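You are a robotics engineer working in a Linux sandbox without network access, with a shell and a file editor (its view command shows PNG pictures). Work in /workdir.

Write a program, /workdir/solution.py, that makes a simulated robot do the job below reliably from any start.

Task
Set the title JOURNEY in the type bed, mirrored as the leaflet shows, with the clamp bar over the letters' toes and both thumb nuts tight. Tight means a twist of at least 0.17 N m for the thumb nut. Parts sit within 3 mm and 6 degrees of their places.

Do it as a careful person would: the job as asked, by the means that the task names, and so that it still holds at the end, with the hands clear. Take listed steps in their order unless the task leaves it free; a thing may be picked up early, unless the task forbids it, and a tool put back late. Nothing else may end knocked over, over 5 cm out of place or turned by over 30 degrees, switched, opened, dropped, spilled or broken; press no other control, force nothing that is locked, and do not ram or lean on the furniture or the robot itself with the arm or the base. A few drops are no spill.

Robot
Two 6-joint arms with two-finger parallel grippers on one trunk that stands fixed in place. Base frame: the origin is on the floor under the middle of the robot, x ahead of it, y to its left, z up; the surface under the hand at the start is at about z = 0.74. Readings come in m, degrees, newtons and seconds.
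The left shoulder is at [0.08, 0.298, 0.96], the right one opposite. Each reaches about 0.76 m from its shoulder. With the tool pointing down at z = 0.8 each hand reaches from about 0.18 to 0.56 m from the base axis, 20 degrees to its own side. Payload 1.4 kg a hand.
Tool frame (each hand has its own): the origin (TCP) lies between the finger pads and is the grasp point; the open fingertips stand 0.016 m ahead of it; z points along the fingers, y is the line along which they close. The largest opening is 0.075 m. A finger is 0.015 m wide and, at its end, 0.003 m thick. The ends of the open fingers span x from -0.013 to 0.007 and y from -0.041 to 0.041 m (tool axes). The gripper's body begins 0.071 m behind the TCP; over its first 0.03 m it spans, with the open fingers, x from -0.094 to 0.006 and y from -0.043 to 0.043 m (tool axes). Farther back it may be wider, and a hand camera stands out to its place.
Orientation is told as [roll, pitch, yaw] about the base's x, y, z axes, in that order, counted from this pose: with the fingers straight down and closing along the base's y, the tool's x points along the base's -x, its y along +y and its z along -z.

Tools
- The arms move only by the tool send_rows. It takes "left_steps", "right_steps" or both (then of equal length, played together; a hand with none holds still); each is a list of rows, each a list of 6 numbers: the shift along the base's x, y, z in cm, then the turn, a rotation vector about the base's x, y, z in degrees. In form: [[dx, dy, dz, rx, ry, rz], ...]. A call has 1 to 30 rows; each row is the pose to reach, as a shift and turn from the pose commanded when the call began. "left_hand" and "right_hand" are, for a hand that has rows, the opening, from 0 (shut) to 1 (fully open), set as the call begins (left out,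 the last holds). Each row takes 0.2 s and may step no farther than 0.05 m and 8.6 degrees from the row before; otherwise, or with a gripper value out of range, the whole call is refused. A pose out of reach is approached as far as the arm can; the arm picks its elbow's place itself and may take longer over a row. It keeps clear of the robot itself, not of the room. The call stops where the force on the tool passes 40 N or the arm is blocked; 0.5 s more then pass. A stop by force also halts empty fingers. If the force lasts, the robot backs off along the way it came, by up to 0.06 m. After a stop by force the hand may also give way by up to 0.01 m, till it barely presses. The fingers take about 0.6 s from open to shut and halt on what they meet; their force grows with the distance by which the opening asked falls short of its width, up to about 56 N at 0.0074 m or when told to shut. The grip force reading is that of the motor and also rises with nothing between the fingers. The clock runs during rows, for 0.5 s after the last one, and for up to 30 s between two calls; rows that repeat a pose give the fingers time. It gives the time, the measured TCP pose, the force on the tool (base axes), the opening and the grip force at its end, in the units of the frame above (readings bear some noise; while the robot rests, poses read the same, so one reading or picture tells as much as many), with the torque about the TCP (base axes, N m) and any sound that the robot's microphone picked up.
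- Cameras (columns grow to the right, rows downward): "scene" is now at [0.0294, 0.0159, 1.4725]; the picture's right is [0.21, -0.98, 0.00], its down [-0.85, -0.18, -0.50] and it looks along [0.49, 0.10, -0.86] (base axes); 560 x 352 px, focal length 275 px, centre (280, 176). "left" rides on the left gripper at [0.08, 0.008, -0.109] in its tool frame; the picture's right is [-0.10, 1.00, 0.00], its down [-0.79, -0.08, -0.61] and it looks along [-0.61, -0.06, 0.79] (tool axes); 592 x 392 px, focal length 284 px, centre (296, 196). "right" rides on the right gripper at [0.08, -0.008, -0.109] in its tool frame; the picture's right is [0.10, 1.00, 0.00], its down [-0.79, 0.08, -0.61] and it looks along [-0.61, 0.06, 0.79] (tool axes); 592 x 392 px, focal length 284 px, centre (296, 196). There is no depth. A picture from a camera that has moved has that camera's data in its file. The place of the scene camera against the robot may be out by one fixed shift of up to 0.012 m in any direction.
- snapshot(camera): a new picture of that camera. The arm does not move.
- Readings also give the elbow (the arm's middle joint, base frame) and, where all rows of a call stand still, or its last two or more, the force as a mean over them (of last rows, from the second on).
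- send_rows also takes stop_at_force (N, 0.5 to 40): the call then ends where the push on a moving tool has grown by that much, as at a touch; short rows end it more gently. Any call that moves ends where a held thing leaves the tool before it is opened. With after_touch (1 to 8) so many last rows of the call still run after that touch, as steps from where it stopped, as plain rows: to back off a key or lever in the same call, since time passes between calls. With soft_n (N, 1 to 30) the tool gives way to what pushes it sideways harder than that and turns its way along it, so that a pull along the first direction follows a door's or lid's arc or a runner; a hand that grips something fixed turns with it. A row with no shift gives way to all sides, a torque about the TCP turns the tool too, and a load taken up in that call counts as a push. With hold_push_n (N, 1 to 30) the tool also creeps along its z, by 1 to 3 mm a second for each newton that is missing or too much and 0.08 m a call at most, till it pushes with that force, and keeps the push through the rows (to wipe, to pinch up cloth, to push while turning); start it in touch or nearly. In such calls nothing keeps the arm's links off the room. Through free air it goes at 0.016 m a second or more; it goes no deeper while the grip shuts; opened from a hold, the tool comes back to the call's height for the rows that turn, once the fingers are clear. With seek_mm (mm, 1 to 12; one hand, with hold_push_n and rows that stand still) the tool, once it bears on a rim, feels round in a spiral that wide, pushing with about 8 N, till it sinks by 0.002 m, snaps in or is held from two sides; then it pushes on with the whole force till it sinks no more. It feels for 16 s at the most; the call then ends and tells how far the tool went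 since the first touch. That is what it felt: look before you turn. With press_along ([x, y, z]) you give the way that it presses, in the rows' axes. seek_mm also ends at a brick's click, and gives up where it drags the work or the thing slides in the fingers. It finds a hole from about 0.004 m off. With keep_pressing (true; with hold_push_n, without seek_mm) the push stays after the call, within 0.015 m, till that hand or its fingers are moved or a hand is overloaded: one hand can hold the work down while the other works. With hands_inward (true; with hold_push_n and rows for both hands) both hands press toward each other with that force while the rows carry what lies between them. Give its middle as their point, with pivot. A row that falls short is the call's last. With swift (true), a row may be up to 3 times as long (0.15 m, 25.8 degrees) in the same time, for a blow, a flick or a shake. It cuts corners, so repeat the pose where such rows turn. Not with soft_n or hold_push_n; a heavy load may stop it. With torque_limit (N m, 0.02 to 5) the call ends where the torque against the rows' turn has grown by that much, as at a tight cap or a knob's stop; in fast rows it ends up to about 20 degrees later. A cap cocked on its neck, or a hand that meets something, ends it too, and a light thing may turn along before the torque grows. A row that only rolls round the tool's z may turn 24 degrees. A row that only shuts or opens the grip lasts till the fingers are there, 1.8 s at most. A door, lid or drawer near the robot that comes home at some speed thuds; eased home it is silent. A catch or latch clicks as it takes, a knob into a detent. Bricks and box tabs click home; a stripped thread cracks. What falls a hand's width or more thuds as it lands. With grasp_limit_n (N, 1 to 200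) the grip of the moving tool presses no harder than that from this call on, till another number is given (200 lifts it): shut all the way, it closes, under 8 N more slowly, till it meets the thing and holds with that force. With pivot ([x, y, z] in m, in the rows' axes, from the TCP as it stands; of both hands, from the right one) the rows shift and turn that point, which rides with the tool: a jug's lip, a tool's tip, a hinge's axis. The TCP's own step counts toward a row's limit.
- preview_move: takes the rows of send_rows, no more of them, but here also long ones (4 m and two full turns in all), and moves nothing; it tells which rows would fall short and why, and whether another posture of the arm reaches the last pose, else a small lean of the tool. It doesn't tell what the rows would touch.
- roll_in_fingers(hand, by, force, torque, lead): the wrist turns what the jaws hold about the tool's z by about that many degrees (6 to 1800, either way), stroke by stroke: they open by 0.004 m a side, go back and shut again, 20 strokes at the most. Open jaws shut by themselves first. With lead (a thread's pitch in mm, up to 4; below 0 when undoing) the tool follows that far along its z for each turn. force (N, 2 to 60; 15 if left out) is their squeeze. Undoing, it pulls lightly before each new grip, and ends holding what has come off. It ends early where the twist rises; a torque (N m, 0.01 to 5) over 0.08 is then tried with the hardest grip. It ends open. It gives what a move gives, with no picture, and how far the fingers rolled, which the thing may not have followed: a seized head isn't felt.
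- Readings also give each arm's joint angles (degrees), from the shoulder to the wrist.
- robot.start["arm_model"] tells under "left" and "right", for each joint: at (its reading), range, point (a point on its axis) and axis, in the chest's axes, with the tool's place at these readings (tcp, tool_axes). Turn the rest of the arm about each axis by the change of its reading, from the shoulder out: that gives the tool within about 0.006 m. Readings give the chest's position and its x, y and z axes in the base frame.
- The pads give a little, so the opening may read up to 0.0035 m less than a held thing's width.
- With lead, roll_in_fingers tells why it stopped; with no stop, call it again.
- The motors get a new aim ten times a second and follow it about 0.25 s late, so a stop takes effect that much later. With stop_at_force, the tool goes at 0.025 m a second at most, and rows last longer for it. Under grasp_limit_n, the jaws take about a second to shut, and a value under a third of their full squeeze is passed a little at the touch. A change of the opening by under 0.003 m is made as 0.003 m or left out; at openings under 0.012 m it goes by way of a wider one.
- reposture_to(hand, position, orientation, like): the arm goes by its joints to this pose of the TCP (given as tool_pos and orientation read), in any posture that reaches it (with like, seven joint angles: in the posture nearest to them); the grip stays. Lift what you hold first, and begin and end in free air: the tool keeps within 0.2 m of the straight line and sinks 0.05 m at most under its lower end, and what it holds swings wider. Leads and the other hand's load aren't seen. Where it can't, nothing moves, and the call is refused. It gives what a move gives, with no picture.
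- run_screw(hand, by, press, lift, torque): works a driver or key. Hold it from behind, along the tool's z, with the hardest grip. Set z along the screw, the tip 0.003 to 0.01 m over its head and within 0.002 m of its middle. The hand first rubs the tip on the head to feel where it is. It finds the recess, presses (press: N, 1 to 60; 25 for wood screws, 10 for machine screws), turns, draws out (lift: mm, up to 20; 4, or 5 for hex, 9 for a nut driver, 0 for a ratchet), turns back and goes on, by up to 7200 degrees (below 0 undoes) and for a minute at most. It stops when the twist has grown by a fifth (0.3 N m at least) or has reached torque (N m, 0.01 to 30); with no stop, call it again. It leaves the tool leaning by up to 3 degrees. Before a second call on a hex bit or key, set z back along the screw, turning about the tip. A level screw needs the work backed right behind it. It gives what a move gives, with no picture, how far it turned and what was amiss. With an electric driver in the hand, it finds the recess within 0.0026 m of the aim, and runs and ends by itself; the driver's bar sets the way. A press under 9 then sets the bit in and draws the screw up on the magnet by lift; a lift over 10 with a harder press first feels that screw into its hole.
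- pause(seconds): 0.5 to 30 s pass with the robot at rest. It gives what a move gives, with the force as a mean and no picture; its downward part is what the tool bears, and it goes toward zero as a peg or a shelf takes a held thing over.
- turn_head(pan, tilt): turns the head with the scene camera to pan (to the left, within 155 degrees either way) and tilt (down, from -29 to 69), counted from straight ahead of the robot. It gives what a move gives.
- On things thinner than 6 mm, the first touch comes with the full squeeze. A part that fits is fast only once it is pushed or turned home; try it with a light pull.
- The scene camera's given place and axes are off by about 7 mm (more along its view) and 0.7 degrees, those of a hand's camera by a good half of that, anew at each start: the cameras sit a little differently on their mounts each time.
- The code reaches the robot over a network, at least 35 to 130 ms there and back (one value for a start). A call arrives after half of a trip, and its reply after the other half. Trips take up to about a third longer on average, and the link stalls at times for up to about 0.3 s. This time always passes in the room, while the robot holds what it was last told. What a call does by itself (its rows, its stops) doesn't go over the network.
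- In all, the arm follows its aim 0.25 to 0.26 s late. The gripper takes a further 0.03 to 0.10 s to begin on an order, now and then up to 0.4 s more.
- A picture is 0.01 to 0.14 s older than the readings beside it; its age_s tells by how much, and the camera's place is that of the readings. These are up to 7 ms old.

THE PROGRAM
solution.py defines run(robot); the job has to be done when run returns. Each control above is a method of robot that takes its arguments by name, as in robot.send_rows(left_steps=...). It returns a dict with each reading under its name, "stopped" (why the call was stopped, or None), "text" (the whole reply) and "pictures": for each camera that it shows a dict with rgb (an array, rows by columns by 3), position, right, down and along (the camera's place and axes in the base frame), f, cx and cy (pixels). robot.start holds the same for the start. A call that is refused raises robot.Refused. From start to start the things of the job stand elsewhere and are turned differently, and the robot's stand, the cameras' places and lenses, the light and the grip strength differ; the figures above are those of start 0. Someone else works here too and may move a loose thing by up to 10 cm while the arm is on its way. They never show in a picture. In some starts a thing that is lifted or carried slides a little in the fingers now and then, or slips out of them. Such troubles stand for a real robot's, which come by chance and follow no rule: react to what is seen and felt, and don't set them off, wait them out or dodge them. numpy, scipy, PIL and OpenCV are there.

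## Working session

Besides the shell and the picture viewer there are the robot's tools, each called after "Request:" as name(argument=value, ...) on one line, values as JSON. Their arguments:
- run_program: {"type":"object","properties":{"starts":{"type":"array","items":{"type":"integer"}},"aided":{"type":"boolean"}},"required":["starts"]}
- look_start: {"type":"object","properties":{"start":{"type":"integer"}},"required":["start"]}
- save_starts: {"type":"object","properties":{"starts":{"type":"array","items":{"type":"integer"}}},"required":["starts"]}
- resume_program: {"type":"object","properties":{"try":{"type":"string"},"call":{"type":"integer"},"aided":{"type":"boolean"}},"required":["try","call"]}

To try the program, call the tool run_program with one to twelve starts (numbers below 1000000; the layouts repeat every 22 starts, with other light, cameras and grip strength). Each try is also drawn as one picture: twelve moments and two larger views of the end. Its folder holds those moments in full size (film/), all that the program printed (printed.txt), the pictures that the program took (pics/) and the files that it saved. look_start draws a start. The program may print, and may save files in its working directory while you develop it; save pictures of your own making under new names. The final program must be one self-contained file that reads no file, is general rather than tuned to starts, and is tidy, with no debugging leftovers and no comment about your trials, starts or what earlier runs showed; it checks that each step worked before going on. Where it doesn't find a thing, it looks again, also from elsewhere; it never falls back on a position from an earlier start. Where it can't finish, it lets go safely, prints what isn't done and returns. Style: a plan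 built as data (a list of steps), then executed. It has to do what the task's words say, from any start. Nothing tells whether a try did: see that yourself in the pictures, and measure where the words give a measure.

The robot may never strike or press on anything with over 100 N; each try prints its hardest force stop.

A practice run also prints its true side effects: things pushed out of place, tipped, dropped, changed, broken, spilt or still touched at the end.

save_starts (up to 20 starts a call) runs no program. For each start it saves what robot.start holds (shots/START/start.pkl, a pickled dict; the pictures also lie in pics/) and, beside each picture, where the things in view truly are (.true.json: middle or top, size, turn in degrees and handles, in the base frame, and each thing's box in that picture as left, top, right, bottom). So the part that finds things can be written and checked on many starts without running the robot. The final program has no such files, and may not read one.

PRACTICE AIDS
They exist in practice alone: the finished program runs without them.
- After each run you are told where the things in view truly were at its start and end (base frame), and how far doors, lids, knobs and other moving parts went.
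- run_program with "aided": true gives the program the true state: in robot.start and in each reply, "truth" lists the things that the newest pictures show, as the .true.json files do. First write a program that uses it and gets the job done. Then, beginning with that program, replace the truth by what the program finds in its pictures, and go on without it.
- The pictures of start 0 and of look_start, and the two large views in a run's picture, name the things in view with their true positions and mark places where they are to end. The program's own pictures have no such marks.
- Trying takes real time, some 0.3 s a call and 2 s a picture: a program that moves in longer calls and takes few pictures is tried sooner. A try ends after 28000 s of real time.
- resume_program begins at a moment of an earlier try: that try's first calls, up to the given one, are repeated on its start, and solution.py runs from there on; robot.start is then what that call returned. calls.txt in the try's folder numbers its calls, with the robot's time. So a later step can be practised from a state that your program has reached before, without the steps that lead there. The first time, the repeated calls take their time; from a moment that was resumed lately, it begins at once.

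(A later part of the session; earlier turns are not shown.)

```bash
cd /workdir && cat src/d_arm.py src/h_bench.py
```

```text
# ---------------------------------------------------------------- an arm

GRIP_FORCE = 25
OPENING = 11.0          # how much wider than a thing the fingers open
STANDOFF = 45.0         # from this far back the hand's camera has a thing in full view
GAZE = np.array([-math.sin(math.radians(20)), 0, math.cos(math.radians(20))])   # a ray well clear of the fingers


def squeeze(room, ample):
    """What it costs to have only so much room: nothing where it is ample, inf where there is none."""
    return np.where(room > 0, 3.5 * np.maximum(0, 1 - room / ample) ** 2, np.inf)


def ahead_of_body(points):
    """How far a hand's points are ahead of the robot's base, over which the hand's camera can pass."""
    over = np.maximum(points[..., 2] - 820, 0) * np.where(HAND[:, 0] > 50, 2, 0.5)
    return (points[..., 0] + over).min(-1) - 178


class Arm:
    """Takes and gives true poses; read and aim are what the motors read and were last told."""

    def __init__(self, robot, side):
        self.robot, self.side = robot, side
        self.zero = np.zeros(6)
        self.mount, self.mount_score = MOUNTS[side], 0.6
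        self.load = None
        self.take(robot.start)
        self.aim = self.read

    def take(self, reply):
        turn = Rotation.from_euler("xyz", reply[f"{self.side}_orientation"], degrees=True).as_matrix()
        self.read = pose(turn, 1000 * np.array(reply[f"{self.side}_tool_pos"])) @ DOWN
        self.gap = 1000 * reply[f"{self.side}_finger_gap"]
        self.reply = reply

    def true(self, read):
        return forward(self.side, inverse(self.side, read) + self.zero)

    def told(self, tool):
        return forward(self.side, inverse(self.side, tool) - self.zero)

    @property
    def tool(self):
        return self.true(self.read)

    def slack(self, tools):
        """By how many degrees the tightest joint is inside its range at these poses."""
        joints = inverse(self.side, tools) - self.zero
        return np.minimum(joints - JOINT_LOW, JOINT_HIGH - joints).min(-1)

    def strain(self, tools):
        """What it costs to work at these poses: little near the vertical with room to spare, inf out of reach."""
        slack = np.minimum(self.slack(tools), self.slack(move(z=45) @ tools))
        return squeeze(slack, 20) + np.where(tools[..., 2, 2] < -0.55, 3 * (1 + tools[..., 2, 2]), np.inf)

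    def outward(self, place):
        return math.degrees(math.atan2(place[1] - 300 * SIDES[self.side], place[0] - 60))

    def rows(self, aims):
        return {f"{self.side}_steps": [[*change[3:] / 10, *change[:3]]
                                       for change in (apart(aim, self.aim) for aim in aims)]}

    def send(self, aims, gap=None, give=28, **options):
        """Plays the aims as rows; the hand may end as far as give from the last one."""
        if gap is not None:
            options[f"{self.side}_hand"] = min(1.0, gap / FULL_GAP)
        while aims:
            count = 30 if all(length(apart(aim, self.aim)[:3]) < 90 for aim in aims[:30]) else 15
            part, aims = aims[:count], aims[count:]
            self.take(self.robot.send_rows(**self.rows(part), **options))
            self.aim = part[-1]
            if self.reply["stopped"] or f"{self.side} hand out of reach" in self.reply["text"]:
                self.aim = self.read
                raise Trouble(f"the {self.side} arm was held up ({self.reply['stopped'] or 'out of reach'})")
            if length(apart(self.read, self.aim)[3:]) > give:
                raise Trouble(f"the {self.side} arm fell short")

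    def follow(self, tools, step=40, **options):
        aims = [self.aim]
        for tool in tools:
            aims += between(aims[-1], self.told(tool), step)
        self.send(aims[1:] + aims[-1:], **options)

    def raised(self, tool, ahead=-np.inf):
        """The same pose, moved up and ahead as far as the hand and its load need to travel."""
        heights = hand_points(tool)[:, 2]
        if self.load:
            heights = np.r_[heights, at(tool @ self.load.pose, self.load.shape.corners)[:, 2]]
        tool = move(z=max(0, TRAVEL_HEIGHT - heights.min())) @ tool
        return move(max(0, ahead - ahead_of_body(hand_points(tool)))) @ tool

    def travel(self, goal, **options):
        """Goes by the joints, over everything on the table and clear of the robot's body."""
        ends = [self.raised(tool) for tool in (self.true(self.aim), goal)]
        joints = [inverse(self.side, tool) for tool in ends]
        fronts = [min(25, ahead_of_body(hand_points(tool))) for tool in ends]
        trial = [forward(self.side, q) for q in np.linspace(*joints, 9)]
        steps = np.array([apart(a, b) for a, b in zip(trial, trial[1:])])
        count = 2 + int(max(8 * length(steps[:, :3]).max() / 7.5, 8 * length(steps[:, 3:]).max() / 37,
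                            np.abs(joints[1] - joints[0])[:3].max() / 6))
        way = [self.raised(forward(self.side, q), front)
               for q, front in zip(np.linspace(*joints, count), np.linspace(*fronts, count))]
        self.follow(way[:1] + way, **options)
        if length(apart(self.read, self.aim)[3:]) > 12:
            self.aim = self.read
        if length(apart(self.told(goal), self.aim)[3:]) > 1:
            self.follow([goal], 15)

    def shift(self, change, step=6, **options):
        aims = between(self.aim, nudge(self.aim, change), step)
        self.send(aims + aims[-1:], **options)

    def reach(self, goal, within=1.0, tries=5, step=6):
        """Goes straight to a pose nearby, aiming past it by as much as the soft joints lag."""
        for _ in range(tries):
            miss = apart(self.told(goal), self.read)
            if length(miss[3:] * (1, 1, 0.7)) < within and length(miss[:3]) < within:
                return
            self.shift(miss * (1 if length(miss[3:]) > 5 else 0.7), step)

    def ease(self, press=0.0):
        """Aims the hand at where it is, or just below, so that it won't spring away when it lets go."""
        self.send(between(self.aim, move(z=-press) @ self.read, 15), give=np.inf)

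    def drag(self, shift):
        """Slides what the fingers hold over the table, easing it up a little; stops short where it sticks."""
        start, way = self.read, unit(shift)
        for _ in range(8 + int(length(shift) / 10)):
            done = (self.read - start)[:3, 3] @ way
            change = 0.8 * apart(move(*way * min(done + 20, length(shift) + 3) + (0, 0, 2)) @ start, self.read)
            aim = nudge(self.aim, change)
            if (done > length(shift) - 5 or length(apart(aim, self.read)[3:]) > 90
                    or self.slack(self.true(aim)) < 0 or ahead_of_body(hand_points(aim, self.gap)) < 0):
                break
            self.shift(change, give=np.inf)
        self.ease(2)
        return (self.read - start)[:3, 3]

    def rest(self):
        self.take(self.robot.pause(seconds=0.5))

    def shut(self, width, force=GRIP_FORCE):
        self.send([self.aim] * 3, gap=0, grasp_limit_n=force)
        if not width - 4.5 < self.gap < width + 3.5:
            raise Trouble(f"the {self.side} fingers shut to {self.gap:.0f} mm on something {width:.0f} mm wide")

    def let_go(self):
        """Opens the fingers a little, and draws them back along their length."""
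        self.load = None
        self.send([self.aim] * 3, gap=self.gap + OPENING)
        self.follow([self.tool @ move(z=-STANDOFF)], 15)

    def view(self):
        """A picture from the hand's camera, with the gripper masked out."""
        tool = self.tool
        view = View(self.robot.snapshot(camera=self.side)["pictures"][self.side], tool @ self.mount)
        for sign, heights in itertools.product((-1, 1), ((TIP, -12), (-12, -57))):
            view.cover(at(tool, finger_corners(self.gap, sign, heights)))
        view.cover(at(tool, list(itertools.product((-90, 7), (-62, 62), (-58, -72)))))
        return view

    def place_camera(self, picture):
        """Learns from the fully open fingers in a picture where the camera sits on the hand."""
        view, fingers = View(picture, MOUNTS[self.side]), fingers_shape()
        guess, _ = view.scan(fingers, move(), disc(12, 1.5, np.arange(-16.5, 17, 1.5)), 60)
        fit = view.fit(fingers, guess, belief(0.25, 5), expected=move())
        if fit.score > self.mount_score:
            self.mount, self.mount_score = inv(fit.pose) @ MOUNTS[self.side], fit.score

    def viewpoints(self, target, distance):
        """Poses in reach from which the camera has the target at this distance, above the fingers."""
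        back = move(*-self.mount[:3, 3] - distance * GAZE)
        tools = [move(*target) @ lean(self.outward(target), -away) @ rz(turn) @ DOWN @ ry(nod) @ back
                 for away in (0, 15, 30, -15) for nod in (0, 20) for turn in range(0, 360, 20)]
        tools = np.array(tools)
        points = hand_points(tools)
        clear = (points[..., 2].min(1) > TRAVEL_HEIGHT) & (ahead_of_body(points) > 20)
        return tools[clear & (self.slack(tools) > 5)]

    def park(self):
        sign = SIDES[self.side]
        spot = move(220, 530 * sign, 950) @ rz(50 * sign) @ DOWN
        if length(apart(self.read, spot)[3:]) > 60:
            self.travel(self.true(spot))


# ---------------------------------------------------------------- what is known about the table

DOUBTFUL = 0.55


def arm_for(name):
    return "left" if name in LETTERS else "right"


def same_place(a, b):
    return min(a.distance(b.middle), b.distance(a.middle)) < 2


class Bench:
    """The robot's arms and the things on the table, kept up to date from the pictures."""

    def __init__(self, robot):
        self.robot = robot
        self.arms = {side: Arm(robot, side) for side in SIDES}
        self.overview, self.scene_error = None, move()
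        self.bed, self.bed_home, self.boards = None, None, []
        self.loose = []         # things lying about
        self.parts = {}         # what has been set on the bed, in the bed's frame
        self.lost = []          # places from which things have gone

    @property
    def flat(self):
        return [self.bed] + self.boards

    @property
    def mounted(self):
        return [Thing(part.name, self.bed.pose @ part.pose) for part in self.parts.values()]

    def use(self, side):
        """One arm, with the other out of its way."""
        for arm in self.arms.values():
            if arm.side != side:
                arm.park()
        return self.arms.get(side)

    def scene_picture(self):
        self.use(None)
        self.robot.turn_head(pan=0, tilt=54)
        return self.robot.snapshot(camera="scene")["pictures"]["scene"]

    def clearance(self, points, without=None):
        """For each set of points: how near it comes to the table or anything on it."""
        nearest = points[..., 2] - TABLE
        low = nearest < 50
        for thing in self.flat + self.mounted + [thing for thing in self.loose if thing is not without]:
            near = low & (np.abs(points[..., :2] - thing.middle[:2]).max(-1) < thing.shape.radius + 25)
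            nearest[near] = np.minimum(nearest[near], thing.distance(points[near]))
        return nearest.min(-1)

    def crowding(self, points):
        """What it costs to come this near to the leaflet and the box, which lean or end lower down."""
        room = self.overview.room_at(points) + 0.3 * (points[..., 2] - TABLE)
        return np.maximum(0, 20 - room.min(-1)) / 6

    def strain(self, arm, tools, gaps, without=None):
        """What it costs to have the hand at these poses, among the things; inf where it can't be."""
        costs = arm.strain(tools)
        gaps, open_to_choice = np.broadcast_to(gaps, costs.shape), np.argwhere(np.isfinite(costs))
        for batch in np.array_split(open_to_choice, 1 + len(open_to_choice) // 2000):
            batch = tuple(batch.T)
            points = hand_points(tools[batch], gaps[batch])
            costs[batch] += (squeeze(self.clearance(points, without) - 1, 5) + squeeze(ahead_of_body(points), 15)
                             + self.crowding(points))
        return costs

    def free_place(self, arm, thing):
        """A place on the bare table with room to turn this thing over."""
        places = np.array(list(itertools.product(range(260, 480, 12), range(-60, 500, 12), [TABLE + 4])))
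        places[:, 1] *= SIDES[arm.side]
        room = np.min([other.distance(places) for other in self.flat + self.loose if other is not thing]
                      + [self.overview.room_at(places)], 0)
        handy = length(places - (340, 170 * SIDES[arm.side], TABLE))
        return places[(np.minimum(room, 40 + thing.shape.radius) - 0.15 * handy).argmax()]

    def see_boards(self, view):
        for board in self.boards:
            if view.shows(view.edges_of(board.shape, board.pose)[0]).mean() > 0.2:
                guesses = [board.pose @ rz(turn + quarter) for turn in (-2, 0, 2) for quarter in (0, 90)]
                fit = view.search(board.shape, guesses, disc(24, 2), belief((0.5, 0.5, 1.5), (6, 6, 2)), 3)[0]
                if fit.score > 0.45 and fit.evidence > 0.8 * board.evidence:
                    board.pose, board.evidence = level(fit.pose, TABLE), fit.evidence

    def see_bed(self, view, arm, radius=9, turns=(-2, 0, 2)):
        """Brings the bed's pose up to date if it shows within this distance and these turns of where it was."""
        screens = [Thing(arm.load.name, arm.tool @ arm.load.pose)] if arm.load else []
        guesses = [level(self.bed.pose, TABLE) @ rz(turn) for turn in turns]
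        trust = belief((0.15, 0.15, 2), (5, 5, 1))
        for shifts, reaches in ((disc(radius, 3), (4, 3, 2, 2)), (disc(2, 1), (2, 1.5, 1, 1))):
            hidden = view.behind(screens + [Thing(part.name, guesses[0] @ part.pose) for part in self.parts.values()])
            fit = hidden.search(self.bed.shape, guesses, shifts, trust, 4, reaches)[0]
            guesses = [level(fit.pose, fit.pose[2, 3])]
        if fit.score > BED_SEEN:
            self.bed.pose = fit.pose
        return fit.score > BED_SEEN

    def find_bed(self, arm):
        """Looks for the bed all round the place where it was, from one viewpoint after another."""
        been = []
        for _ in range(4):
            tools = self.viewpoints(arm, [self.bed.middle], 260)
            crosswise = np.abs(tools[:, :3, 1] @ self.bed.pose[:3, 0]) - tools[:, 2, 2]
            been.append(tools[(crosswise - sum(length(tools[:, :3, 3] - tool[:3, 3]) < 50 for tool in been)).argmax()])
            arm.travel(been[-1])
            view = arm.view()
            if self.see_bed(view, arm, 24, range(-12, 13, 3)) or self.see_bed(view, arm, 120, range(0, 360, 3)):
                return view
        raise Trouble("the type bed is not to be seen")

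    def see_load(self, view, arm):
        """Finds out how the held thing sits in the fingers; it can only have slid or turned along the pads."""
        tool, shape = arm.tool, arm.load.shape
        axes = np.kron(np.eye(2), tool[:3, :3])
        trust = axes @ belief((0.5, 6, 0.5), (4, 0.5, 4)) @ axes.T
        if arm.load.name not in LETTERS:
            trust = axes @ belief((0.5, 6, 3), (4, 0.5, 4)) @ axes.T
        guesses = [tool @ ry(turn) @ arm.load.pose for turn in (0, -8, 8, -16, 16)]
        fit = view.search(shape, guesses, disc(9, 1)[:, (0, 2, 1)] @ tool[:3, :3].T, trust, 4, (3, 2, 2, 1.5, 1, 1))[0]
        if fit.score < DOUBTFUL:
            raise Trouble(f"the {arm.load.name} doesn't sit in the fingers as it should")
        arm.load.pose = inv(tool) @ fit.pose

    def look(self, arm, focus=None, thorough=False):
        """Takes a picture and brings the loose things in it up to date, the one in focus in any case."""
        view = arm.view()
        self.see_boards(view)
        finder = Finder(view, self.flat, self.overview, thorough)
        due = [thing for thing in self.loose if thing is focus or view.has(thing.middle, 16)]
        rivals = [finder.again(thing, self.mounted + [other for other in self.loose if other is not thing])
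                  for thing in due]
        for rival in rivals:
            rival.evidence *= 1.04
        fresh = []
        for thing in ranked(rivals + finder.things(self.mounted)):
            if thing.score > DOUBTFUL and not any(same_place(thing, other) for other in fresh):
                fresh.append(thing)
        kept = []
        for old in self.loose:
            new = [thing for thing in fresh if same_place(thing, old)]
            if not new and old in due:
                self.lost += [old.middle] if old.score > SURE else []
            elif old is not focus and all(thing.score < min(SURE, old.score) for thing in new):
                kept.append(old)
        self.loose = kept + [thing for thing in fresh if not any(same_place(thing, old) for old in kept)]
        return view

    def viewpoints(self, arm, targets, distance):
        tools = np.concatenate([arm.viewpoints(target, distance) for target in targets])
        tools = tools[self.crowding(hand_points(tools)) == 0]
        if not len(tools):
            raise Trouble(f"the {arm.side} camera can't be brought to look there")
        return tools

    def survey(self, arm, spots, enough=lambda: False, thorough=False):
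        """Looks at all these spots, with as few pictures as will do."""
        while len(spots) and not enough():
            first = spots[length(spots - spots.mean(0)).argmax()]
            inward = unit(spots.mean(0) - first)
            try:
                tools = self.viewpoints(arm, [first + inward * step for step in (0, 30, 60)], 225)
            except Trouble:
                spots = spots[length(spots - first) > 1]
                continue
            cameras = tools @ arm.mount
            sights = spots - cameras[:, None, :3, 3]
            x, y, z = np.moveaxis(sights @ cameras[:, :3, :3], -1, 0)
            seen = (np.abs(x) < 0.75 * z) & (y > -0.55 * z) & (y < -0.2 * z) & (length(sights) < 290)
            worth = (1 + len(spots) * (length(spots - first) < 1)) * unit(sights)[..., 2] ** 2
            arm.travel(tools[(seen * worth).sum(1).argmax()], gap=FULL_GAP)
            view = self.look(arm, thorough=thorough)
            spots = spots[[length(spot - first) > 1 and not view.has(spot, 24) for spot in spots]]

    def known(self, name):
        """The loose thing most surely of this name; or a letter of about its width that hasn't shown its face."""
        def fitness(thing):
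            if thing.name in UNREAD and name in WIDTHS:
                return SURE + (thing.score - 1.2) / 10 - abs(UNREAD[thing.name] - WIDTHS[name]) / 200
            return thing.score * (thing.name == name)
        return max((thing for thing in self.loose if fitness(thing) > 0.62), key=fitness, default=None)

    def find(self, arm, name):
        """Looks for a thing round the places where something went missing, then over the whole table."""
        def found():
            return self.known(name) is not None
        while self.lost and not found():
            place = self.lost.pop()
            for radius in (40, 120):
                self.survey(arm, disc(radius, 40) + (*place[:2], TABLE + 14), found, radius < 100)
        for thorough in (False, True):
            if not found():
                spots = Overview(self.scene_picture(), self.scene_error).spots
                self.survey(self.use(arm.side), spots[SIDES[arm.side] * spots[:, 1] > -160], found, thorough)
        if not found():
            raise Trouble(f"the {name} is not to be seen")
        return self.known(name)
```

```bash
cd /workdir && cat src/i_grips.py src/j_handling.py
```

```text
# ---------------------------------------------------------------- choosing grips

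REGRIP = 2.5        # what it costs to put a thing down and take it anew
PAD = np.array([(x, 0, z) for z in np.arange(TIP - 1, -6, -2) for back, front, _ in [finger_section(z)]
                for x in np.arange(front - 1, back, -2)])


class Grip(typing.NamedTuple):
    """Where the tool is in a thing's frame, and how wide the thing is there; the fields may be arrays of grips."""
    tool: np.ndarray
    width: np.ndarray
    cost: np.ndarray

    def pick(self, index):
        return Grip(*(field[index] for field in self))


def pinches(shape, lines, width, leans, asides, depths, least_area):
    """The grips that close along the y axes of these frames and leave enough of the pads on the shape."""
    tools = np.array([line @ ry(angle) @ DOWN @ move(aside, 0, depth - TIP)
                      for line in lines for angle in leans for aside in asides for depth in depths])
    area = 4 * np.min([(shape.distance(at_each(tools, PAD + (0, k * (width / 2 - 0.4), 0))) < 0).sum(1)
                       for k in (-1, 1)], 0)
    tools, area = tools[area >= least_area], area[area >= least_area]
    clear = shape.distance(hand_points(tools, width + 5)).min(1)
    costs = 2 * least_area / area + np.maximum(0, 2.3 - clear)
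    return Grip(tools, np.full(len(tools), float(width)), costs).pick(clear > 1.4)


@functools.cache
def grips_on(name):
    shape, all_round = SHAPES[name], range(0, 360, 10)
    if name == "bed":
        lines = [move(x, (REAR + REAR_BACK) / 2, FLOOR) @ rz(turn) for x in range(-56, 57, 14) for turn in (0, 180)]
        return pinches(shape, lines, REAR_BACK - REAR, range(-40, 41, 10), [0], (-3, -5, -7), 50)
    if name == "bar":
        lines = [move(z=19) @ rz(turn) for turn in range(0, 360, 15)]
        return pinches(shape, lines, 2 * KNOB_RADIUS, range(-40, 41, 10), (0, 2), (3, 6), 40)
    if name == "nut":
        lines = [move(z=(HUB_HEIGHT + NUT_HEIGHT) / 2) @ rz(turn) for turn in (0, 180)]
        return pinches(shape, lines, 2 * NUT_RADIUS, all_round, (0, 2), (-1, 1, 3, 5), 36)
    middle = move(z=BODY / 2)
    kinds = ((middle, 2 * HALF_DEPTH, (-3, 0, 3, 6), (-5, -2.5, 0, 3), 70),
             (middle @ rz(90), LETTERS[name], (0, 3), (-2, 1, 4), 70),
             (middle @ rx(90), BODY, (0, 3), (-2, 1, 4), 110),
             (move(0, -TOE / 2, TOE_HEIGHT), 2 * HALF_DEPTH + TOE, (-3, 0, 3), (1, 4, 7), 50))
    return Grip(*map(np.concatenate, zip(*(pinches(shape, [line, line @ rz(180)], width, all_round, *others)
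                                           for line, width, *others in kinds))))


def plan_grip(bench, arm, thing, goal_costs):
    """The pose by which to take a thing and the grip on it, and where to put it down if that grip won't do yet."""
    grips = grips_on(thing.name)

    def costs_at(frames):
        return bench.strain(arm, np.array(frames)[..., None, :, :] @ grips.tool, grips.width + OPENING, thing)

    frames = thing.alike_poses()
    pick_costs, onward, via = costs_at(frames) + grips.cost, goal_costs, None
    if thing.name in UNREAD or (pick_costs + goal_costs).min() > goal_costs.min() + grips.cost.min() + 1.5 * REGRIP:
        place = bench.free_place(arm, thing)
        slants = [move(), rx(14), rx(-14), ry(14), ry(-14)]
        drops = np.array([[resting(thing.shape, rz(turn) @ slant @ rest, place, TABLE) for slant in slants]
                          for turn in range(0, 360, 45) for rest in RESTS[thing.name][:4]])
        drop_costs = costs_at(drops) + np.minimum(np.arange(len(slants)), 1)[:, None]
        for _ in range(3):
            via = drop_costs + (drop_costs[:, 0] + grips.cost + onward).min(1)[:, None, None] + REGRIP
            onward = np.minimum(goal_costs, via.min((0, 1)))
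        if thing.name in UNREAD:
            onward = via.min((0, 1))
    spin, best = np.unravel_index((pick_costs + onward).argmin(), pick_costs.shape)
    if np.isinf(pick_costs[spin, best] + onward[best]):
        raise Trouble(f"the {arm.side} hand can't get at the {thing.name}")
    if onward[best] == goal_costs[best]:
        return frames[spin], grips.pick(best), None
    return frames[spin], grips.pick(best), drops.reshape(-1, 4, 4)[via[..., best].argmin()]

# ---------------------------------------------------------------- taking things and putting them down

def take(bench, arm, thing, frame, grip):
    """Takes a thing and lifts it; gives False if at a close look it lies otherwise than was thought."""
    arm.travel(frame @ grip.tool @ move(z=-STANDOFF), gap=grip.width + OPENING)
    bench.look(arm, thing)
    now = min((other for other in bench.loose if other.name == thing.name),
              key=lambda other: length(other.middle - thing.middle), default=None)
    if now is None:
        return False
    turned, seen = min(((length(apart(alike, frame)[:3]), alike) for alike in now.alike_poses()), key=lambda p: p[0])
    tool = seen @ grip.tool
    if turned > 12 or length(now.middle - thing.middle) > 12 or arm.slack(tool) < -2:
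        return False
    arm.reach(tool @ move(z=-22), 1.5)
    arm.reach(tool)
    bench.loose.remove(now)
    bench.lost.append(now.middle)
    arm.shut(grip.width)
    arm.load = Thing(thing.name, inv(grip.tool))
    arm.shift(np.r_[0, 0, 0, 0, 0, 36], 12)
    bench.see_load(arm.view(), arm)
    bench.lost.pop()
    return True


def put_down(bench, arm, frame):
    name = arm.load.name
    tool = frame @ inv(arm.load.pose)
    arm.travel(move(z=20) @ tool)
    arm.reach(move(z=0.5) @ tool, 1.5)
    arm.let_go()
    bench.loose.append(Thing(name, laid_flat(name, frame)[0], SURE))


def fetch(bench, name, goals):
    """Takes a thing so that it can go to one of these poses in the bed, turning it on the table first if need be."""
    arm = bench.use(arm_for(name))

    def goal_costs(grips):
        tools = bench.bed.pose @ np.array(goals)[:, None] @ grips.tool
        costs = sum(bench.strain(arm, tools, grips.width + opening, thing) for opening in (OPENING, -3))
        return costs / 2 + unfitness(name, np.array(goals)[:, None] @ grips.tool, grips)

    for _ in range(10):
        thing = bench.find(arm, name)
        frame, grip, drop = plan_grip(bench, arm, thing, goal_costs(grips_on(thing.name)).min(0))
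        if take(bench, arm, thing, frame, grip):
            if drop is None:
                return arm, goals[goal_costs(grip.pick(None)).argmin()]
            put_down(bench, arm, drop)
    raise Trouble(f"the {name} couldn't be taken the right way up")


def unfitness(name, tools, grips):
    """What it costs to bring a part to its place with the tool at these poses in the bed's frame."""
    along, upright = np.abs(tools[..., 0, 1]), -tools[..., 2, 2]
    if name in LETTERS:
        return np.where(along < 0.1, 8 * (1 - upright), np.inf)
    if name == "bar":
        return 3 * (1 - along) + 8 * (1 - upright)
    return np.where((upright > 0.999) & (np.abs(grips.tool[..., 0, 3]) < 0.5), 1 - along, np.inf)


def held_at(bench, arm):
    """The held part's pose in the bed's frame."""
    return inv(bench.bed.pose) @ arm.tool @ arm.load.pose


def tool_for(bench, arm, frame):
    return bench.bed.pose @ frame @ inv(arm.load.pose)


def hover(bench, arm, goal):
    """Brings the held part to a pose in the bed's frame, going by pictures that show them both."""
    if length(apart(held_at(bench, arm), goal)[3:]) > 30:
        arm.travel(tool_for(bench, arm, goal))
    for _ in range(5):
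        arm.reach(tool_for(bench, arm, goal), 2)
        view = arm.view()
        bench.see_load(view, arm)
        if not bench.see_bed(view, arm):
            bench.find_bed(arm)
            arm.travel(tool_for(bench, arm, goal))
            continue
        miss = apart(held_at(bench, arm), goal)
        if length(miss[3:]) < 3 and length(miss[:3]) < 2:
            return
    raise Trouble(f"the {arm.load.name} couldn't be lined up with the bed")


def work(bench, arm, shifts, step=4):
    """Moves a hand's aim through these shifts along the bed's axes; the soft joints let the part feel its way."""
    aims = [arm.aim]
    for shift in shifts:
        aims += between(aims[-1], move(*bench.bed.pose[:3, :3] @ shift) @ arm.aim, step)
    arm.send(aims[1:] + aims[-1:])


def withdraw(bench, arm):
    """Eases a hand, puts down what it still holds, and brings it up clear of the table."""
    arm.rest()
    arm.ease()
    if arm.load and arm.gap > 8:
        arm.follow([arm.raised(arm.tool)], 15)
        name, frame = arm.load.name, arm.tool @ arm.load.pose
        place = bench.free_place(arm, arm.load)
        drops = np.array([resting(SHAPES[name], rz(turn) @ laid_flat(name, frame)[0], place, TABLE + 2)
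                          for turn in range(0, 360, 15)])
        put_down(bench, arm, drops[bench.strain(arm, drops @ inv(arm.load.pose), FULL_GAP).argmin()])
    elif arm.load or arm.tool[2, 3] < TRAVEL_HEIGHT:
        bench.lost += [arm.tool[:3, 3]] if arm.load else []
        arm.let_go()


def recover(bench):
    for arm in bench.arms.values():
        for _ in range(3):
            try:
                withdraw(bench, arm)
                break
            except (Trouble, bench.robot.Refused) as trouble:
                print(f"Withdrawing: {trouble}.")
```

```bash
cd /workdir && cat src/k_steps.py dev/hooks.py
```

```text
# ---------------------------------------------------------------- the steps of the job

def get_bearings(bench):
    """Finds the bed and the boards, and learns each arm's errors by looking at the bed from many sides."""
    for arm in bench.arms.values():
        arm.place_camera(bench.robot.start["pictures"][arm.side])
    picture = bench.scene_picture()
    bench.overview = Overview(picture, move())
    if not bench.overview.things or bench.overview.things[0].name != "bed":
        raise Trouble("the type bed is not to be seen")
    bench.bed, sightings = bench.overview.things[0], []
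    rough = bench.bed.pose
    for side in SIDES:
        arm, been, seen = bench.use(side), [], 0
        while seen < 6:
            if len(been) - seen > 3:
                raise Trouble(f"the {side} camera doesn't find the type bed")
            tools = np.concatenate([bench.viewpoints(arm, [bench.bed.middle], distance) for distance in (220, 260)])
            joints = inverse(side, tools) * (1, 1, 1, 1, 1, 0.4)
            best = (np.min([length(joints - other) for other in been], 0) if been else
                    np.abs(tools[:, :3, 1] @ rough[:3, 0]) - tools[:, 2, 2]).argmax()
            been.append(joints[best])
            arm.travel(tools[best], gap=FULL_GAP)
            view = arm.view()
            fit = sight_bed(view, arm.tool, bench.bed.pose, 24 if seen else 60, (0,) if sightings else (0, 180))
            if fit.score > BED_SEEN:
                rough = rough @ rz(180 * (fit.pose[:3, 0] @ rough[:3, 0] < 0))
                seen += 1
                sightings.append(Sighting(arm, view, fit))
                arm.place_camera(view.picture)
                bench.bed.pose, misfits = reconcile(list(bench.arms.values()), sightings, rough)
    if np.sort(misfits)[-3] > 6:
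        raise Trouble("the sightings of the type bed don't agree")
    bench.bed_home, bench.scene_error = bench.bed.pose, bench.bed.pose @ inv(rough)
    bench.overview = Overview(picture, bench.scene_error)
    bench.boards = [thing for thing in bench.overview.things if thing.name in BOARDS]


def take_stock(bench):
    """Looks at everything that lies on either side of the bed."""
    spots = bench.overview.spots
    for side in ("right", "left"):
        bench.survey(bench.use(side), spots[SIDES[side] * (spots[:, 1] - bench.bed.middle[1]) > 0])


def slot(name):
    """A letter's place in the bed's frame, in the row that runs from right to left."""
    before = sum(WIDTHS[other] for other in TITLE[:TITLE.index(name)])
    return move(sum(map(WIDTHS.get, TITLE)) / 2 - before - WIDTHS[name] / 2, REAR - 1 - HALF_DEPTH, FLOOR)


def working_strain(bench, beds):
    """What it costs the arms to reach the row, the bar's knob and the studs with the bed at these poses."""
    def best(side, tools):
        tools = beds[:, None] @ np.array(tools)
        return np.minimum((bench.arms[side].strain(tools) + squeeze(ahead_of_body(hand_points(tools, 40)), 15)).min(1), 50)

    total = sum(best("left", [slot(name) @ move(z=14) @ rz(turn) @ DOWN @ ry(-nod) @ move(z=-TIP)
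                              for turn in (0, 180) for nod in (0, 10, 20, 30)]) for name in "JRY") / 2
    for x, turn in itertools.product((-STUD_X, STUD_X), (0, 60, 120)):
        total += best("right", [move(x, STUD_Y, 46) @ rz(turn + half) @ DOWN for half in (0, 180)]) / 3
    return total


def sweeping_cost(bench, shifts):
    """What it costs to slide the bed by these shifts, for the things that it would meet."""
    rim = at(bench.bed.pose, bench.bed.shape.points[bench.bed.shape.points[:, 2] == FEET][::2] + (0, 0, 6))
    swept = rim + (shifts[:, None] * np.linspace(0, 1, 13)[:, None])[:, :, None]
    costs = np.zeros(len(shifts))
    for thing in bench.boards + bench.loose:
        clear = thing.distance(swept).min(-1)
        costs += np.maximum(0, np.minimum(clear[:, 0], 10) - clear.min(1)) * (0.2 if thing.name in LETTERS else 0.6)
    return costs


def slide_bed(bench, shift, handle, grips):
    """Slides the bed over the table by one of these grips on a handle, given in the bed's frame."""
    def costs(arm):
        tools = bench.bed.pose @ handle @ grips.tool
        leads = move(*shift + 45 * unit(shift)) @ tools
        return (bench.strain(arm, tools, grips.width + OPENING) + grips.cost + arm.strain(move(*shift) @ tools)
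                + np.minimum(squeeze(ahead_of_body(hand_points(leads, 10)), 15), 4)
                + length(np.cross(unit(shift), tools[:, :3, 3] - bench.bed.middle)[:, 2:]) / 25)

    side = min(SIDES, key=lambda side: costs(bench.arms[side]).min())
    arm = bench.use(side)
    if np.isinf(costs(arm).min()):
        raise Trouble("neither hand can get a grip on the type bed")
    grip = grips.pick(costs(arm).argmin())
    arm.travel(bench.bed.pose @ handle @ grip.tool @ move(z=-STANDOFF), gap=grip.width + OPENING)
    if not bench.see_bed(arm.view(), arm):
        bench.find_bed(arm)
        raise Trouble("the type bed isn't where it was")
    tool = bench.bed.pose @ handle @ grip.tool
    arm.reach(tool @ move(z=-22), 1.5)
    arm.reach(tool)
    arm.shut(grip.width, 200)
    bench.bed.pose = level(move(*arm.drag(shift)) @ bench.bed.pose, TABLE)
    arm.let_go()
    bench.find_bed(arm)


def bring_bed_near(bench):
    """Draws the bed to where both arms can work on it."""
    shifts = disc(240, 15)
    for _ in range(4):
        strains = working_strain(bench, np.array([move(*shift) @ bench.bed.pose for shift in shifts]))
        here = strains[length(shifts).argmin()]
        fair = strains <= here
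        costs = strains[fair] + sweeping_cost(bench, shifts[fair]) + length(shifts[fair]) / 100
        if here < costs.min() + 1:
            return
        slide_bed(bench, shifts[fair][costs.argmin()], move(), grips_on("bed"))


def room_for(bench, name):
    """Between which x a letter's middle can lie, given the fences and the letters already set."""
    edges = {other: part.pose[0, 3] + np.array([-0.5, 0.5]) * WIDTHS[other] for other, part in bench.parts.items()}
    before, after = TITLE.split(name)
    return (max([-POCKET_END] + [edges[other][1] for other in after if other in edges]) + WIDTHS[name] / 2,
            min([POCKET_END] + [edges[other][0] for other in before if other in edges]) - WIDTHS[name] / 2)


def see_part(bench, view, key):
    """How far a part on the bed is from where it was thought to be, and how sure that is."""
    part = bench.parts[key]
    others = [thing for other, thing in zip(bench.parts, bench.mounted) if other != key]
    fit = view.behind(others + [bench.bed]).search(part.shape, [bench.bed.pose @ part.pose], disc(4, 1),
                                                   belief(3, (3, 3, 1.5)), 1, (2, 2, 1.5, 1, 1))[0]
    return inv(bench.bed.pose) @ fit.pose, fit.score


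def set_letter(bench, name, toward):
    """Lowers a letter beside its place and snugs it into the corner, toward one end of the row or neither."""
    arm, goal = fetch(bench, name, [slot(name)])
    low, high = room_for(bench, name)
    toward *= high - low > 7
    entry = move({1: high - 3.5, 0: (low + high) / 2, -1: low + 3.5}[toward] - goal[0, 3], -1.5) @ goal
    hover(bench, arm, move(z=32) @ entry)
    arm.reach(tool_for(bench, arm, move(z=(13 if toward else 24)) @ entry), 0.8)
    drop = FLOOR + 5 - held_at(bench, arm)[2, 3]
    work(bench, arm, [(0, 0, drop), (12 * toward, 0, drop), (7 * toward, 11, drop), (6 * toward, 6, drop - 9)])
    held = held_at(bench, arm)
    if held[2, 3] > FLOOR + 8:
        raise Trouble(f"the {name} doesn't go down into the bed")
    arm.ease(2)
    arm.let_go()
    bench.parts[name] = Thing(name, move(held[0, 3] - goal[0, 3], 0.5) @ goal)
    view = arm.view()
    bench.see_bed(view, arm)
    seen, score = see_part(bench, view, name)
    miss = apart(seen, goal)
    if score < DOUBTFUL or length(miss[:3]) > 6 or (np.abs(miss[3:]) > (4, 2.5, 3.5)).any():
        del bench.parts[name]
        bench.loose.append(Thing(name, bench.bed.pose @ seen, SURE))
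        raise Trouble(f"the {name} doesn't sit in its place")
    bench.parts[name].pose = level(seen, FLOOR)


def spiral(radius, turns):
    """Points along a widening spiral, eight to a turn."""
    angles = np.arange(1, 8 * turns + 1) * np.pi / 4
    return np.c_[np.cos(angles), np.sin(angles)] * radius * angles[:, None] / angles[-1]


def lay_bar(bench):
    """Threads the bar's holes onto the studs and lowers it onto the toes."""
    arm, goal = fetch(bench, "bar", [move(0, STUD_Y, LEDGE_TOP) @ rz(turn) for turn in (0, 180)])
    over = STUD_TOP - LEDGE_TOP
    hover(bench, arm, move(z=over + 18) @ goal)
    hover(bench, arm, move(z=over + 6) @ goal)
    arm.reach(tool_for(bench, arm, move(z=over + 4) @ goal), 0.6, 8)
    work(bench, arm, [(0, 0, -8)])
    for _ in range(4):
        if held_at(bench, arm)[2, 3] < STUD_TOP - 5:
            break
        work(bench, arm, [(x, y, 0) for x, y in spiral(8, 3)] + [(0, 0, 0)], 9)
    else:
        raise Trouble("the bar's holes don't find the studs")
    for _ in range(3):
        drop = min(0, LEDGE_TOP - 5 - (held_at(bench, arm)[2, 3] + arm.aim[2, 3] - arm.read[2, 3]))
        work(bench, arm, [(0, 0, drop)], 3)
    arm.ease(2)
    arm.let_go()
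    bench.parts["bar"] = Thing("bar", goal)
    view = arm.view()
    bench.see_bed(view, arm)
    seen, score = see_part(bench, view, "bar")


def stud(end, height):
    return move(end * STUD_X, STUD_Y, height)


def put_nut(bench, end):
    arm, goal = fetch(bench, "nut", [stud(end, STUD_TOP) @ rz(turn) for turn in range(0, 360, 15)])
    hover(bench, arm, move(z=16) @ goal)
    hover(bench, arm, move(z=6) @ goal)
    arm.reach(tool_for(bench, arm, move(z=3) @ goal), 0.6, 8)
    work(bench, arm, [(0, 0, -8)], 2)
    work(bench, arm, [(0, 0, -3)], 2)
    work(bench, arm, [(x, y, 0) for x, y in spiral(8, 3)] + [(0, 0, 0)], 9)
    work(bench, arm, [(0, 0, -3)], 2)
    arm.ease(2)
    arm.let_go()


def stroke_round(bench, arm, end):
    """The longest clockwise sweep of the hand round a stud, as poses in the bed's frame."""
    tools = np.array([stud(end, 34 + TIP) @ rz(-turn) @ DOWN for turn in np.arange(0, 720, 7.5)])
    points = hand_points(bench.bed.pose @ tools, 2 * NUT_RADIUS + OPENING)
    runs, _ = ndimage.label((arm.slack(bench.bed.pose @ tools) > 4) & (ahead_of_body(points) > 6))
    return tools[runs == 1 + np.bincount(runs, minlength=2)[1:].argmax()]


def tighten(bench, end):
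    arm, width = bench.use("right"), 2 * NUT_RADIUS
    sweep = stroke_round(bench, arm, end)
    SPY.note('sweep', len(sweep))
    arm.travel(move(z=30) @ bench.bed.pose @ sweep[0], gap=width + OPENING)
    bench.see_bed(arm.view(), arm)
    tools = bench.bed.pose @ sweep
    arm.reach(tools[0])
    for i in range(14):
        arm.shut(width, 8)
        arm.follow(move(z=-3) @ tools)
        SPY.note('twist', arm.reply["right_torque"], 'lag', r1(apart(arm.aim, arm.read)), 'q6', r1(inverse('right', arm.aim) - inverse('right', arm.read)), arm.reply['right_gripper_force'])
        twist = arm.reply["right_torque"][2]
        arm.ease()
        arm.send([arm.aim] * 2, gap=width + OPENING)
        view = arm.view(); overlay(view, scene(bench, arm), 'on'); SPY.note('truth', true_near(arm.tool[:3, 3], 'nut'))
        if twist > 0.15 and i > 10: break
        arm.follow(tools[::-1])
    arm.let_go()


def clear_hands(bench):
    bench.use(None)


class Step(typing.NamedTuple):
    aim: str
    action: typing.Callable
    details: tuple = ()


PLAN = [
    Step("find the type bed", get_bearings),
    Step("find the parts", take_stock),
    Step("draw the bed within reach", bring_bed_near),
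    *(Step(f"set the {name}", set_letter, (name, toward)) for name, toward in zip("JOURYEN", (1, 1, 1, 1, -1, -1, 0))),
    Step("lay the clamp bar", lay_bar),
    Step("put on a thumb nut", put_nut, (1,)),
    Step("tighten it", tighten, (1,)),
    Step("put on a thumb nut", put_nut, (-1,)),
    Step("tighten it", tighten, (-1,)),
    Step("take the hands away", clear_hands),
]
ATTEMPTS = 5


def carry_out(step, bench):
    for _ in range(ATTEMPTS):
        try:
            step.action(bench, *step.details)
            return True
        except (Trouble, bench.robot.Refused) as trouble:
            print(f"Trying to {step.aim}: {trouble}.")
            recover(bench)
    return False


def run(robot):
    bench = Bench(robot)
    for number, step in enumerate(PLAN):
        if not carry_out(step, bench):
            print("Not done:", "; ".join(later.aim for later in PLAN[number:]))
            return
    print("Done.")

import pickle,time,traceback,os,builtins
np.set_printoptions(suppress=True,linewidth=200)
RESUME=None; STEPS=None
class Spy:
    def __init__(s,robot,n=0): s._r=robot; s.start=robot.start; s.Refused=robot.Refused; s.n=n; s.f=open('trace.txt','w'); s.truth=None
    def note(s,*a): builtins.print('   #',*a,file=s.f,flush=True)
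    def __getattr__(s,name):
        fn=getattr(s._r,name)
        def call(**kw):
            short=' '.join(f'{len(v)}r{np.round(v[-1],2).tolist()}' if k.endswith('steps') else f'{k}={round(v,3) if isinstance(v,float) else v}' for k,v in kw.items())
            try: r=fn(**kw)
            except Exception as e:
                builtins.print('EXC',name,short,e,file=s.f,flush=True); raise
            s.n+=1
            if name=='snapshot': s.truth=r.get('truth')
            side=kw.get('hand') or ('left' if 'left_steps' in kw else 'right')
            head=' | '.join(l for l in r.get('text','').split('\n') if l and not l.startswith(('left_','right_','time_s','chest','head pan','left joints','right joints')))[:420] if name!='snapshot' else ''
            builtins.print(s.n,name,short,*[r.get(side+k) for k in ('_tool_pos','_contact_force','_finger_gap') if side+k in r and name!='snapshot'],head,file=s.f,flush=True)
            return r
        return call
def print(*a):
    builtins.print(*a,f'[{SPY.n}]'); SPY.note('PRINT',*a)
def r1(x): return np.round(x,1).tolist()
def overlay(view,things,tag):
    s=2; im=cv2.resize((255*(np.asarray(view.picture['rgb'])/255.)**.8).astype(np.uint8),None,fx=s,fy=s,interpolation=cv2.INTER_CUBIC)
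    for t in things:
        P,_=view.behind([o for o in things if o is not t]).edges_of(t.shape,t.pose)
        for u in view.pixels(P): cv2.circle(im,tuple(np.clip(np.round((u+.5)*s-.5),-9,2000).astype(int).tolist()),0,(0,255,0),-1)
        u=np.clip(view.pixels(t.middle),-999,999)
        if t.score: cv2.putText(im,t.name.replace('letter ','').replace(' wide','')+' %.2f'%t.score,(int(u[0]*s)-20,int(u[1]*s-20*s)),0,0.5,(255,0,255),1)
    pickle.dump(dict(n=SPY.n,tag=tag,pic={**view.picture,'rgb':cv2.imencode('.png',np.asarray(view.picture['rgb']))[1]},cam=view.camera,free=np.packbits(view.free),things=[(t.name,t.pose,t.score) for t in things],truth=SPY.truth),open('views.pkl','ab'))
    cv2.putText(im,f'{SPY.n} {tag}',(5,25),0,.8,(255,255,0),2); cv2.imwrite(f'dbg_{SPY.n:04d}.jpg',im[...,::-1])
def true_near(p,kind=''):
    T=[t for t in SPY.truth or [] if kind in t['name']]
    if not T: return None
    return min(T,key=lambda t:length(np.array(t['centre'])*1000-p))
def wrap(owner,name,after):
    f=getattr(owner,name) if not isinstance(owner,dict) else owner[name]
    def g(*a,**k):
        r=f(*a,**k); after(r,*a,**k); return r
    if isinstance(owner,dict): owner[name]=g
    else: setattr(owner,name,g)
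_search=View.search
def search(self,*a,**k):
    r=_search(self,*a,**k); View.last=r[0]; return r
View.search=search
def scene(b,arm): return b.flat+b.mounted+b.loose+([Thing(arm.load.name,arm.tool@arm.load.pose)] if arm.load else [])
def a_look(view,b,arm,focus=None,thorough=False):
    overlay(view,scene(b,arm),'look'); SPY.note('look',' '.join(f"{t.name.replace('letter ','').replace(' wide','')}:{t.score:.2f}@{t.middle.round().astype(int).tolist()}/{tilt(t.pose):.0f}" for t in b.loose if view.has(t.middle,5) or (focus and same_place(t,focus))))
wrap(Bench,'look',a_look)
def a_bed(ok,b,view,arm,*a):
    overlay(view,scene(b,arm),'bed'); t=true_near(b.bed.middle,'bed')
    SPY.note('bed',ok,round(View.last.score,2),r1(b.bed.pose[:3,3]),round(heading(b.bed.pose),2),round(tilt(b.bed.pose),2),(t['centre'],t['yaw']) if t else '',
      ('load in bed',r1(apart(inv(b.bed.pose)@arm.tool@arm.load.pose,move()))) if arm.load else '')
wrap(Bench,'see_bed',a_bed)
_see_load=Bench.see_load
def see_load(b,view,arm):
    old=arm.load.pose
    try: _see_load(b,view,arm)
    finally:
        overlay(view,scene(b,arm),'load'); m=at(arm.tool@arm.load.pose,arm.load.shape.middle); t=true_near(m)
        c=move(*arm.load.shape.middle)
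        SPY.note('load',arm.load.name,round(View.last.score,2),'change',r1(apart(arm.load.pose@c,old@c)),'gap',round(arm.gap,1),'z',round(m[2],1),t['centre'] if t else '')
Bench.see_load=see_load
wrap(globals(),'plan_grip',lambda r,b,arm,t,c: SPY.note('plan',t.name,r1(t.middle),'w',r[1].width,'tilt',round(180-tilt(r[0]@r[1].tool)),'grip',r1(r[1].tool[:3,3]),r1(r[1].tool[:3,2]),'drop',None if r[2] is None else r1(r[2][:3,3])))
wrap(globals(),'see_part',lambda r,b,view,key: (overlay(view,b.flat+[Thing(b.parts[key].name,b.bed.pose@r[0],r[1])],'part'),SPY.note('part',key,r1(apart(r[0],slot(key) if key in WIDTHS else move())),round(r[1],2))))
wrap(Arm,'reach',lambda r,arm,goal,*a,**k: SPY.note('reach miss',r1(apart(arm.tool,goal)),'lag',r1(apart(arm.aim,arm.read))))
wrap(globals(),'work',lambda r,b,arm,*a: SPY.note('held',r1(apart(held_at(b,arm),rz(180*round(heading(held_at(b,arm))/180)))),'lag',r1(apart(arm.aim,arm.read))))
def save(b,i):
    keep=b.robot; b.robot=None
    for a in b.arms.values(): a.robot=None; a.reply={k:v for k,v in a.reply.items() if k!='pictures'}
    pickle.dump(to_plain(b),open(f'step{i:02d}_call{SPY.n}.pkl','wb'))
    b.robot=keep
    for a in b.arms.values(): a.robot=keep
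def to_plain(o):
    if isinstance(o,(Bench,Arm,Thing,Overview)): return ('OBJ',type(o).__name__,{k:to_plain(v) for k,v in vars(o).items() if k!='view'})
    if isinstance(o,list): return [to_plain(x) for x in o]
    if isinstance(o,dict): return {k:to_plain(v) for k,v in o.items()}
    return o
def from_plain(o):
    if isinstance(o,tuple) and len(o)==3 and isinstance(o[0],str) and o[0]=='OBJ':
        x=object.__new__(globals()[o[1]]); vars(x).update(from_plain(o[2])); return x
    if isinstance(o,list): return [from_plain(x) for x in o]
    if isinstance(o,dict): return {k:from_plain(v) for k,v in o.items()}
    return o
def run(robot):
    global SPY
    first=0
    if RESUME:
        first,n=int(os.path.basename(RESUME)[4:6]),int(RESUME.split('call')[1][:-4]); SPY=Spy(robot,n)
        b=from_plain(pickle.load(open(RESUME,'rb'))); b.robot=SPY
        for a in b.arms.values(): a.robot=SPY
    else: SPY=Spy(robot); b=Bench(SPY)
    t0=time.time()
    for i,step in enumerate(PLAN):
        if i<first or (STEPS is not None and i not in STEPS): continue
        save(b,i); SPY.note('STEP',i,step.aim)
        try:
            if not carry_out(step,b): print('NOT DONE',step.aim); break
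        except Exception: print(traceback.format_exc()[-900:]); break
    save(b,99)
    builtins.print('end; wall',round(time.time()-t0),'cpu',round(time.process_time()))
```

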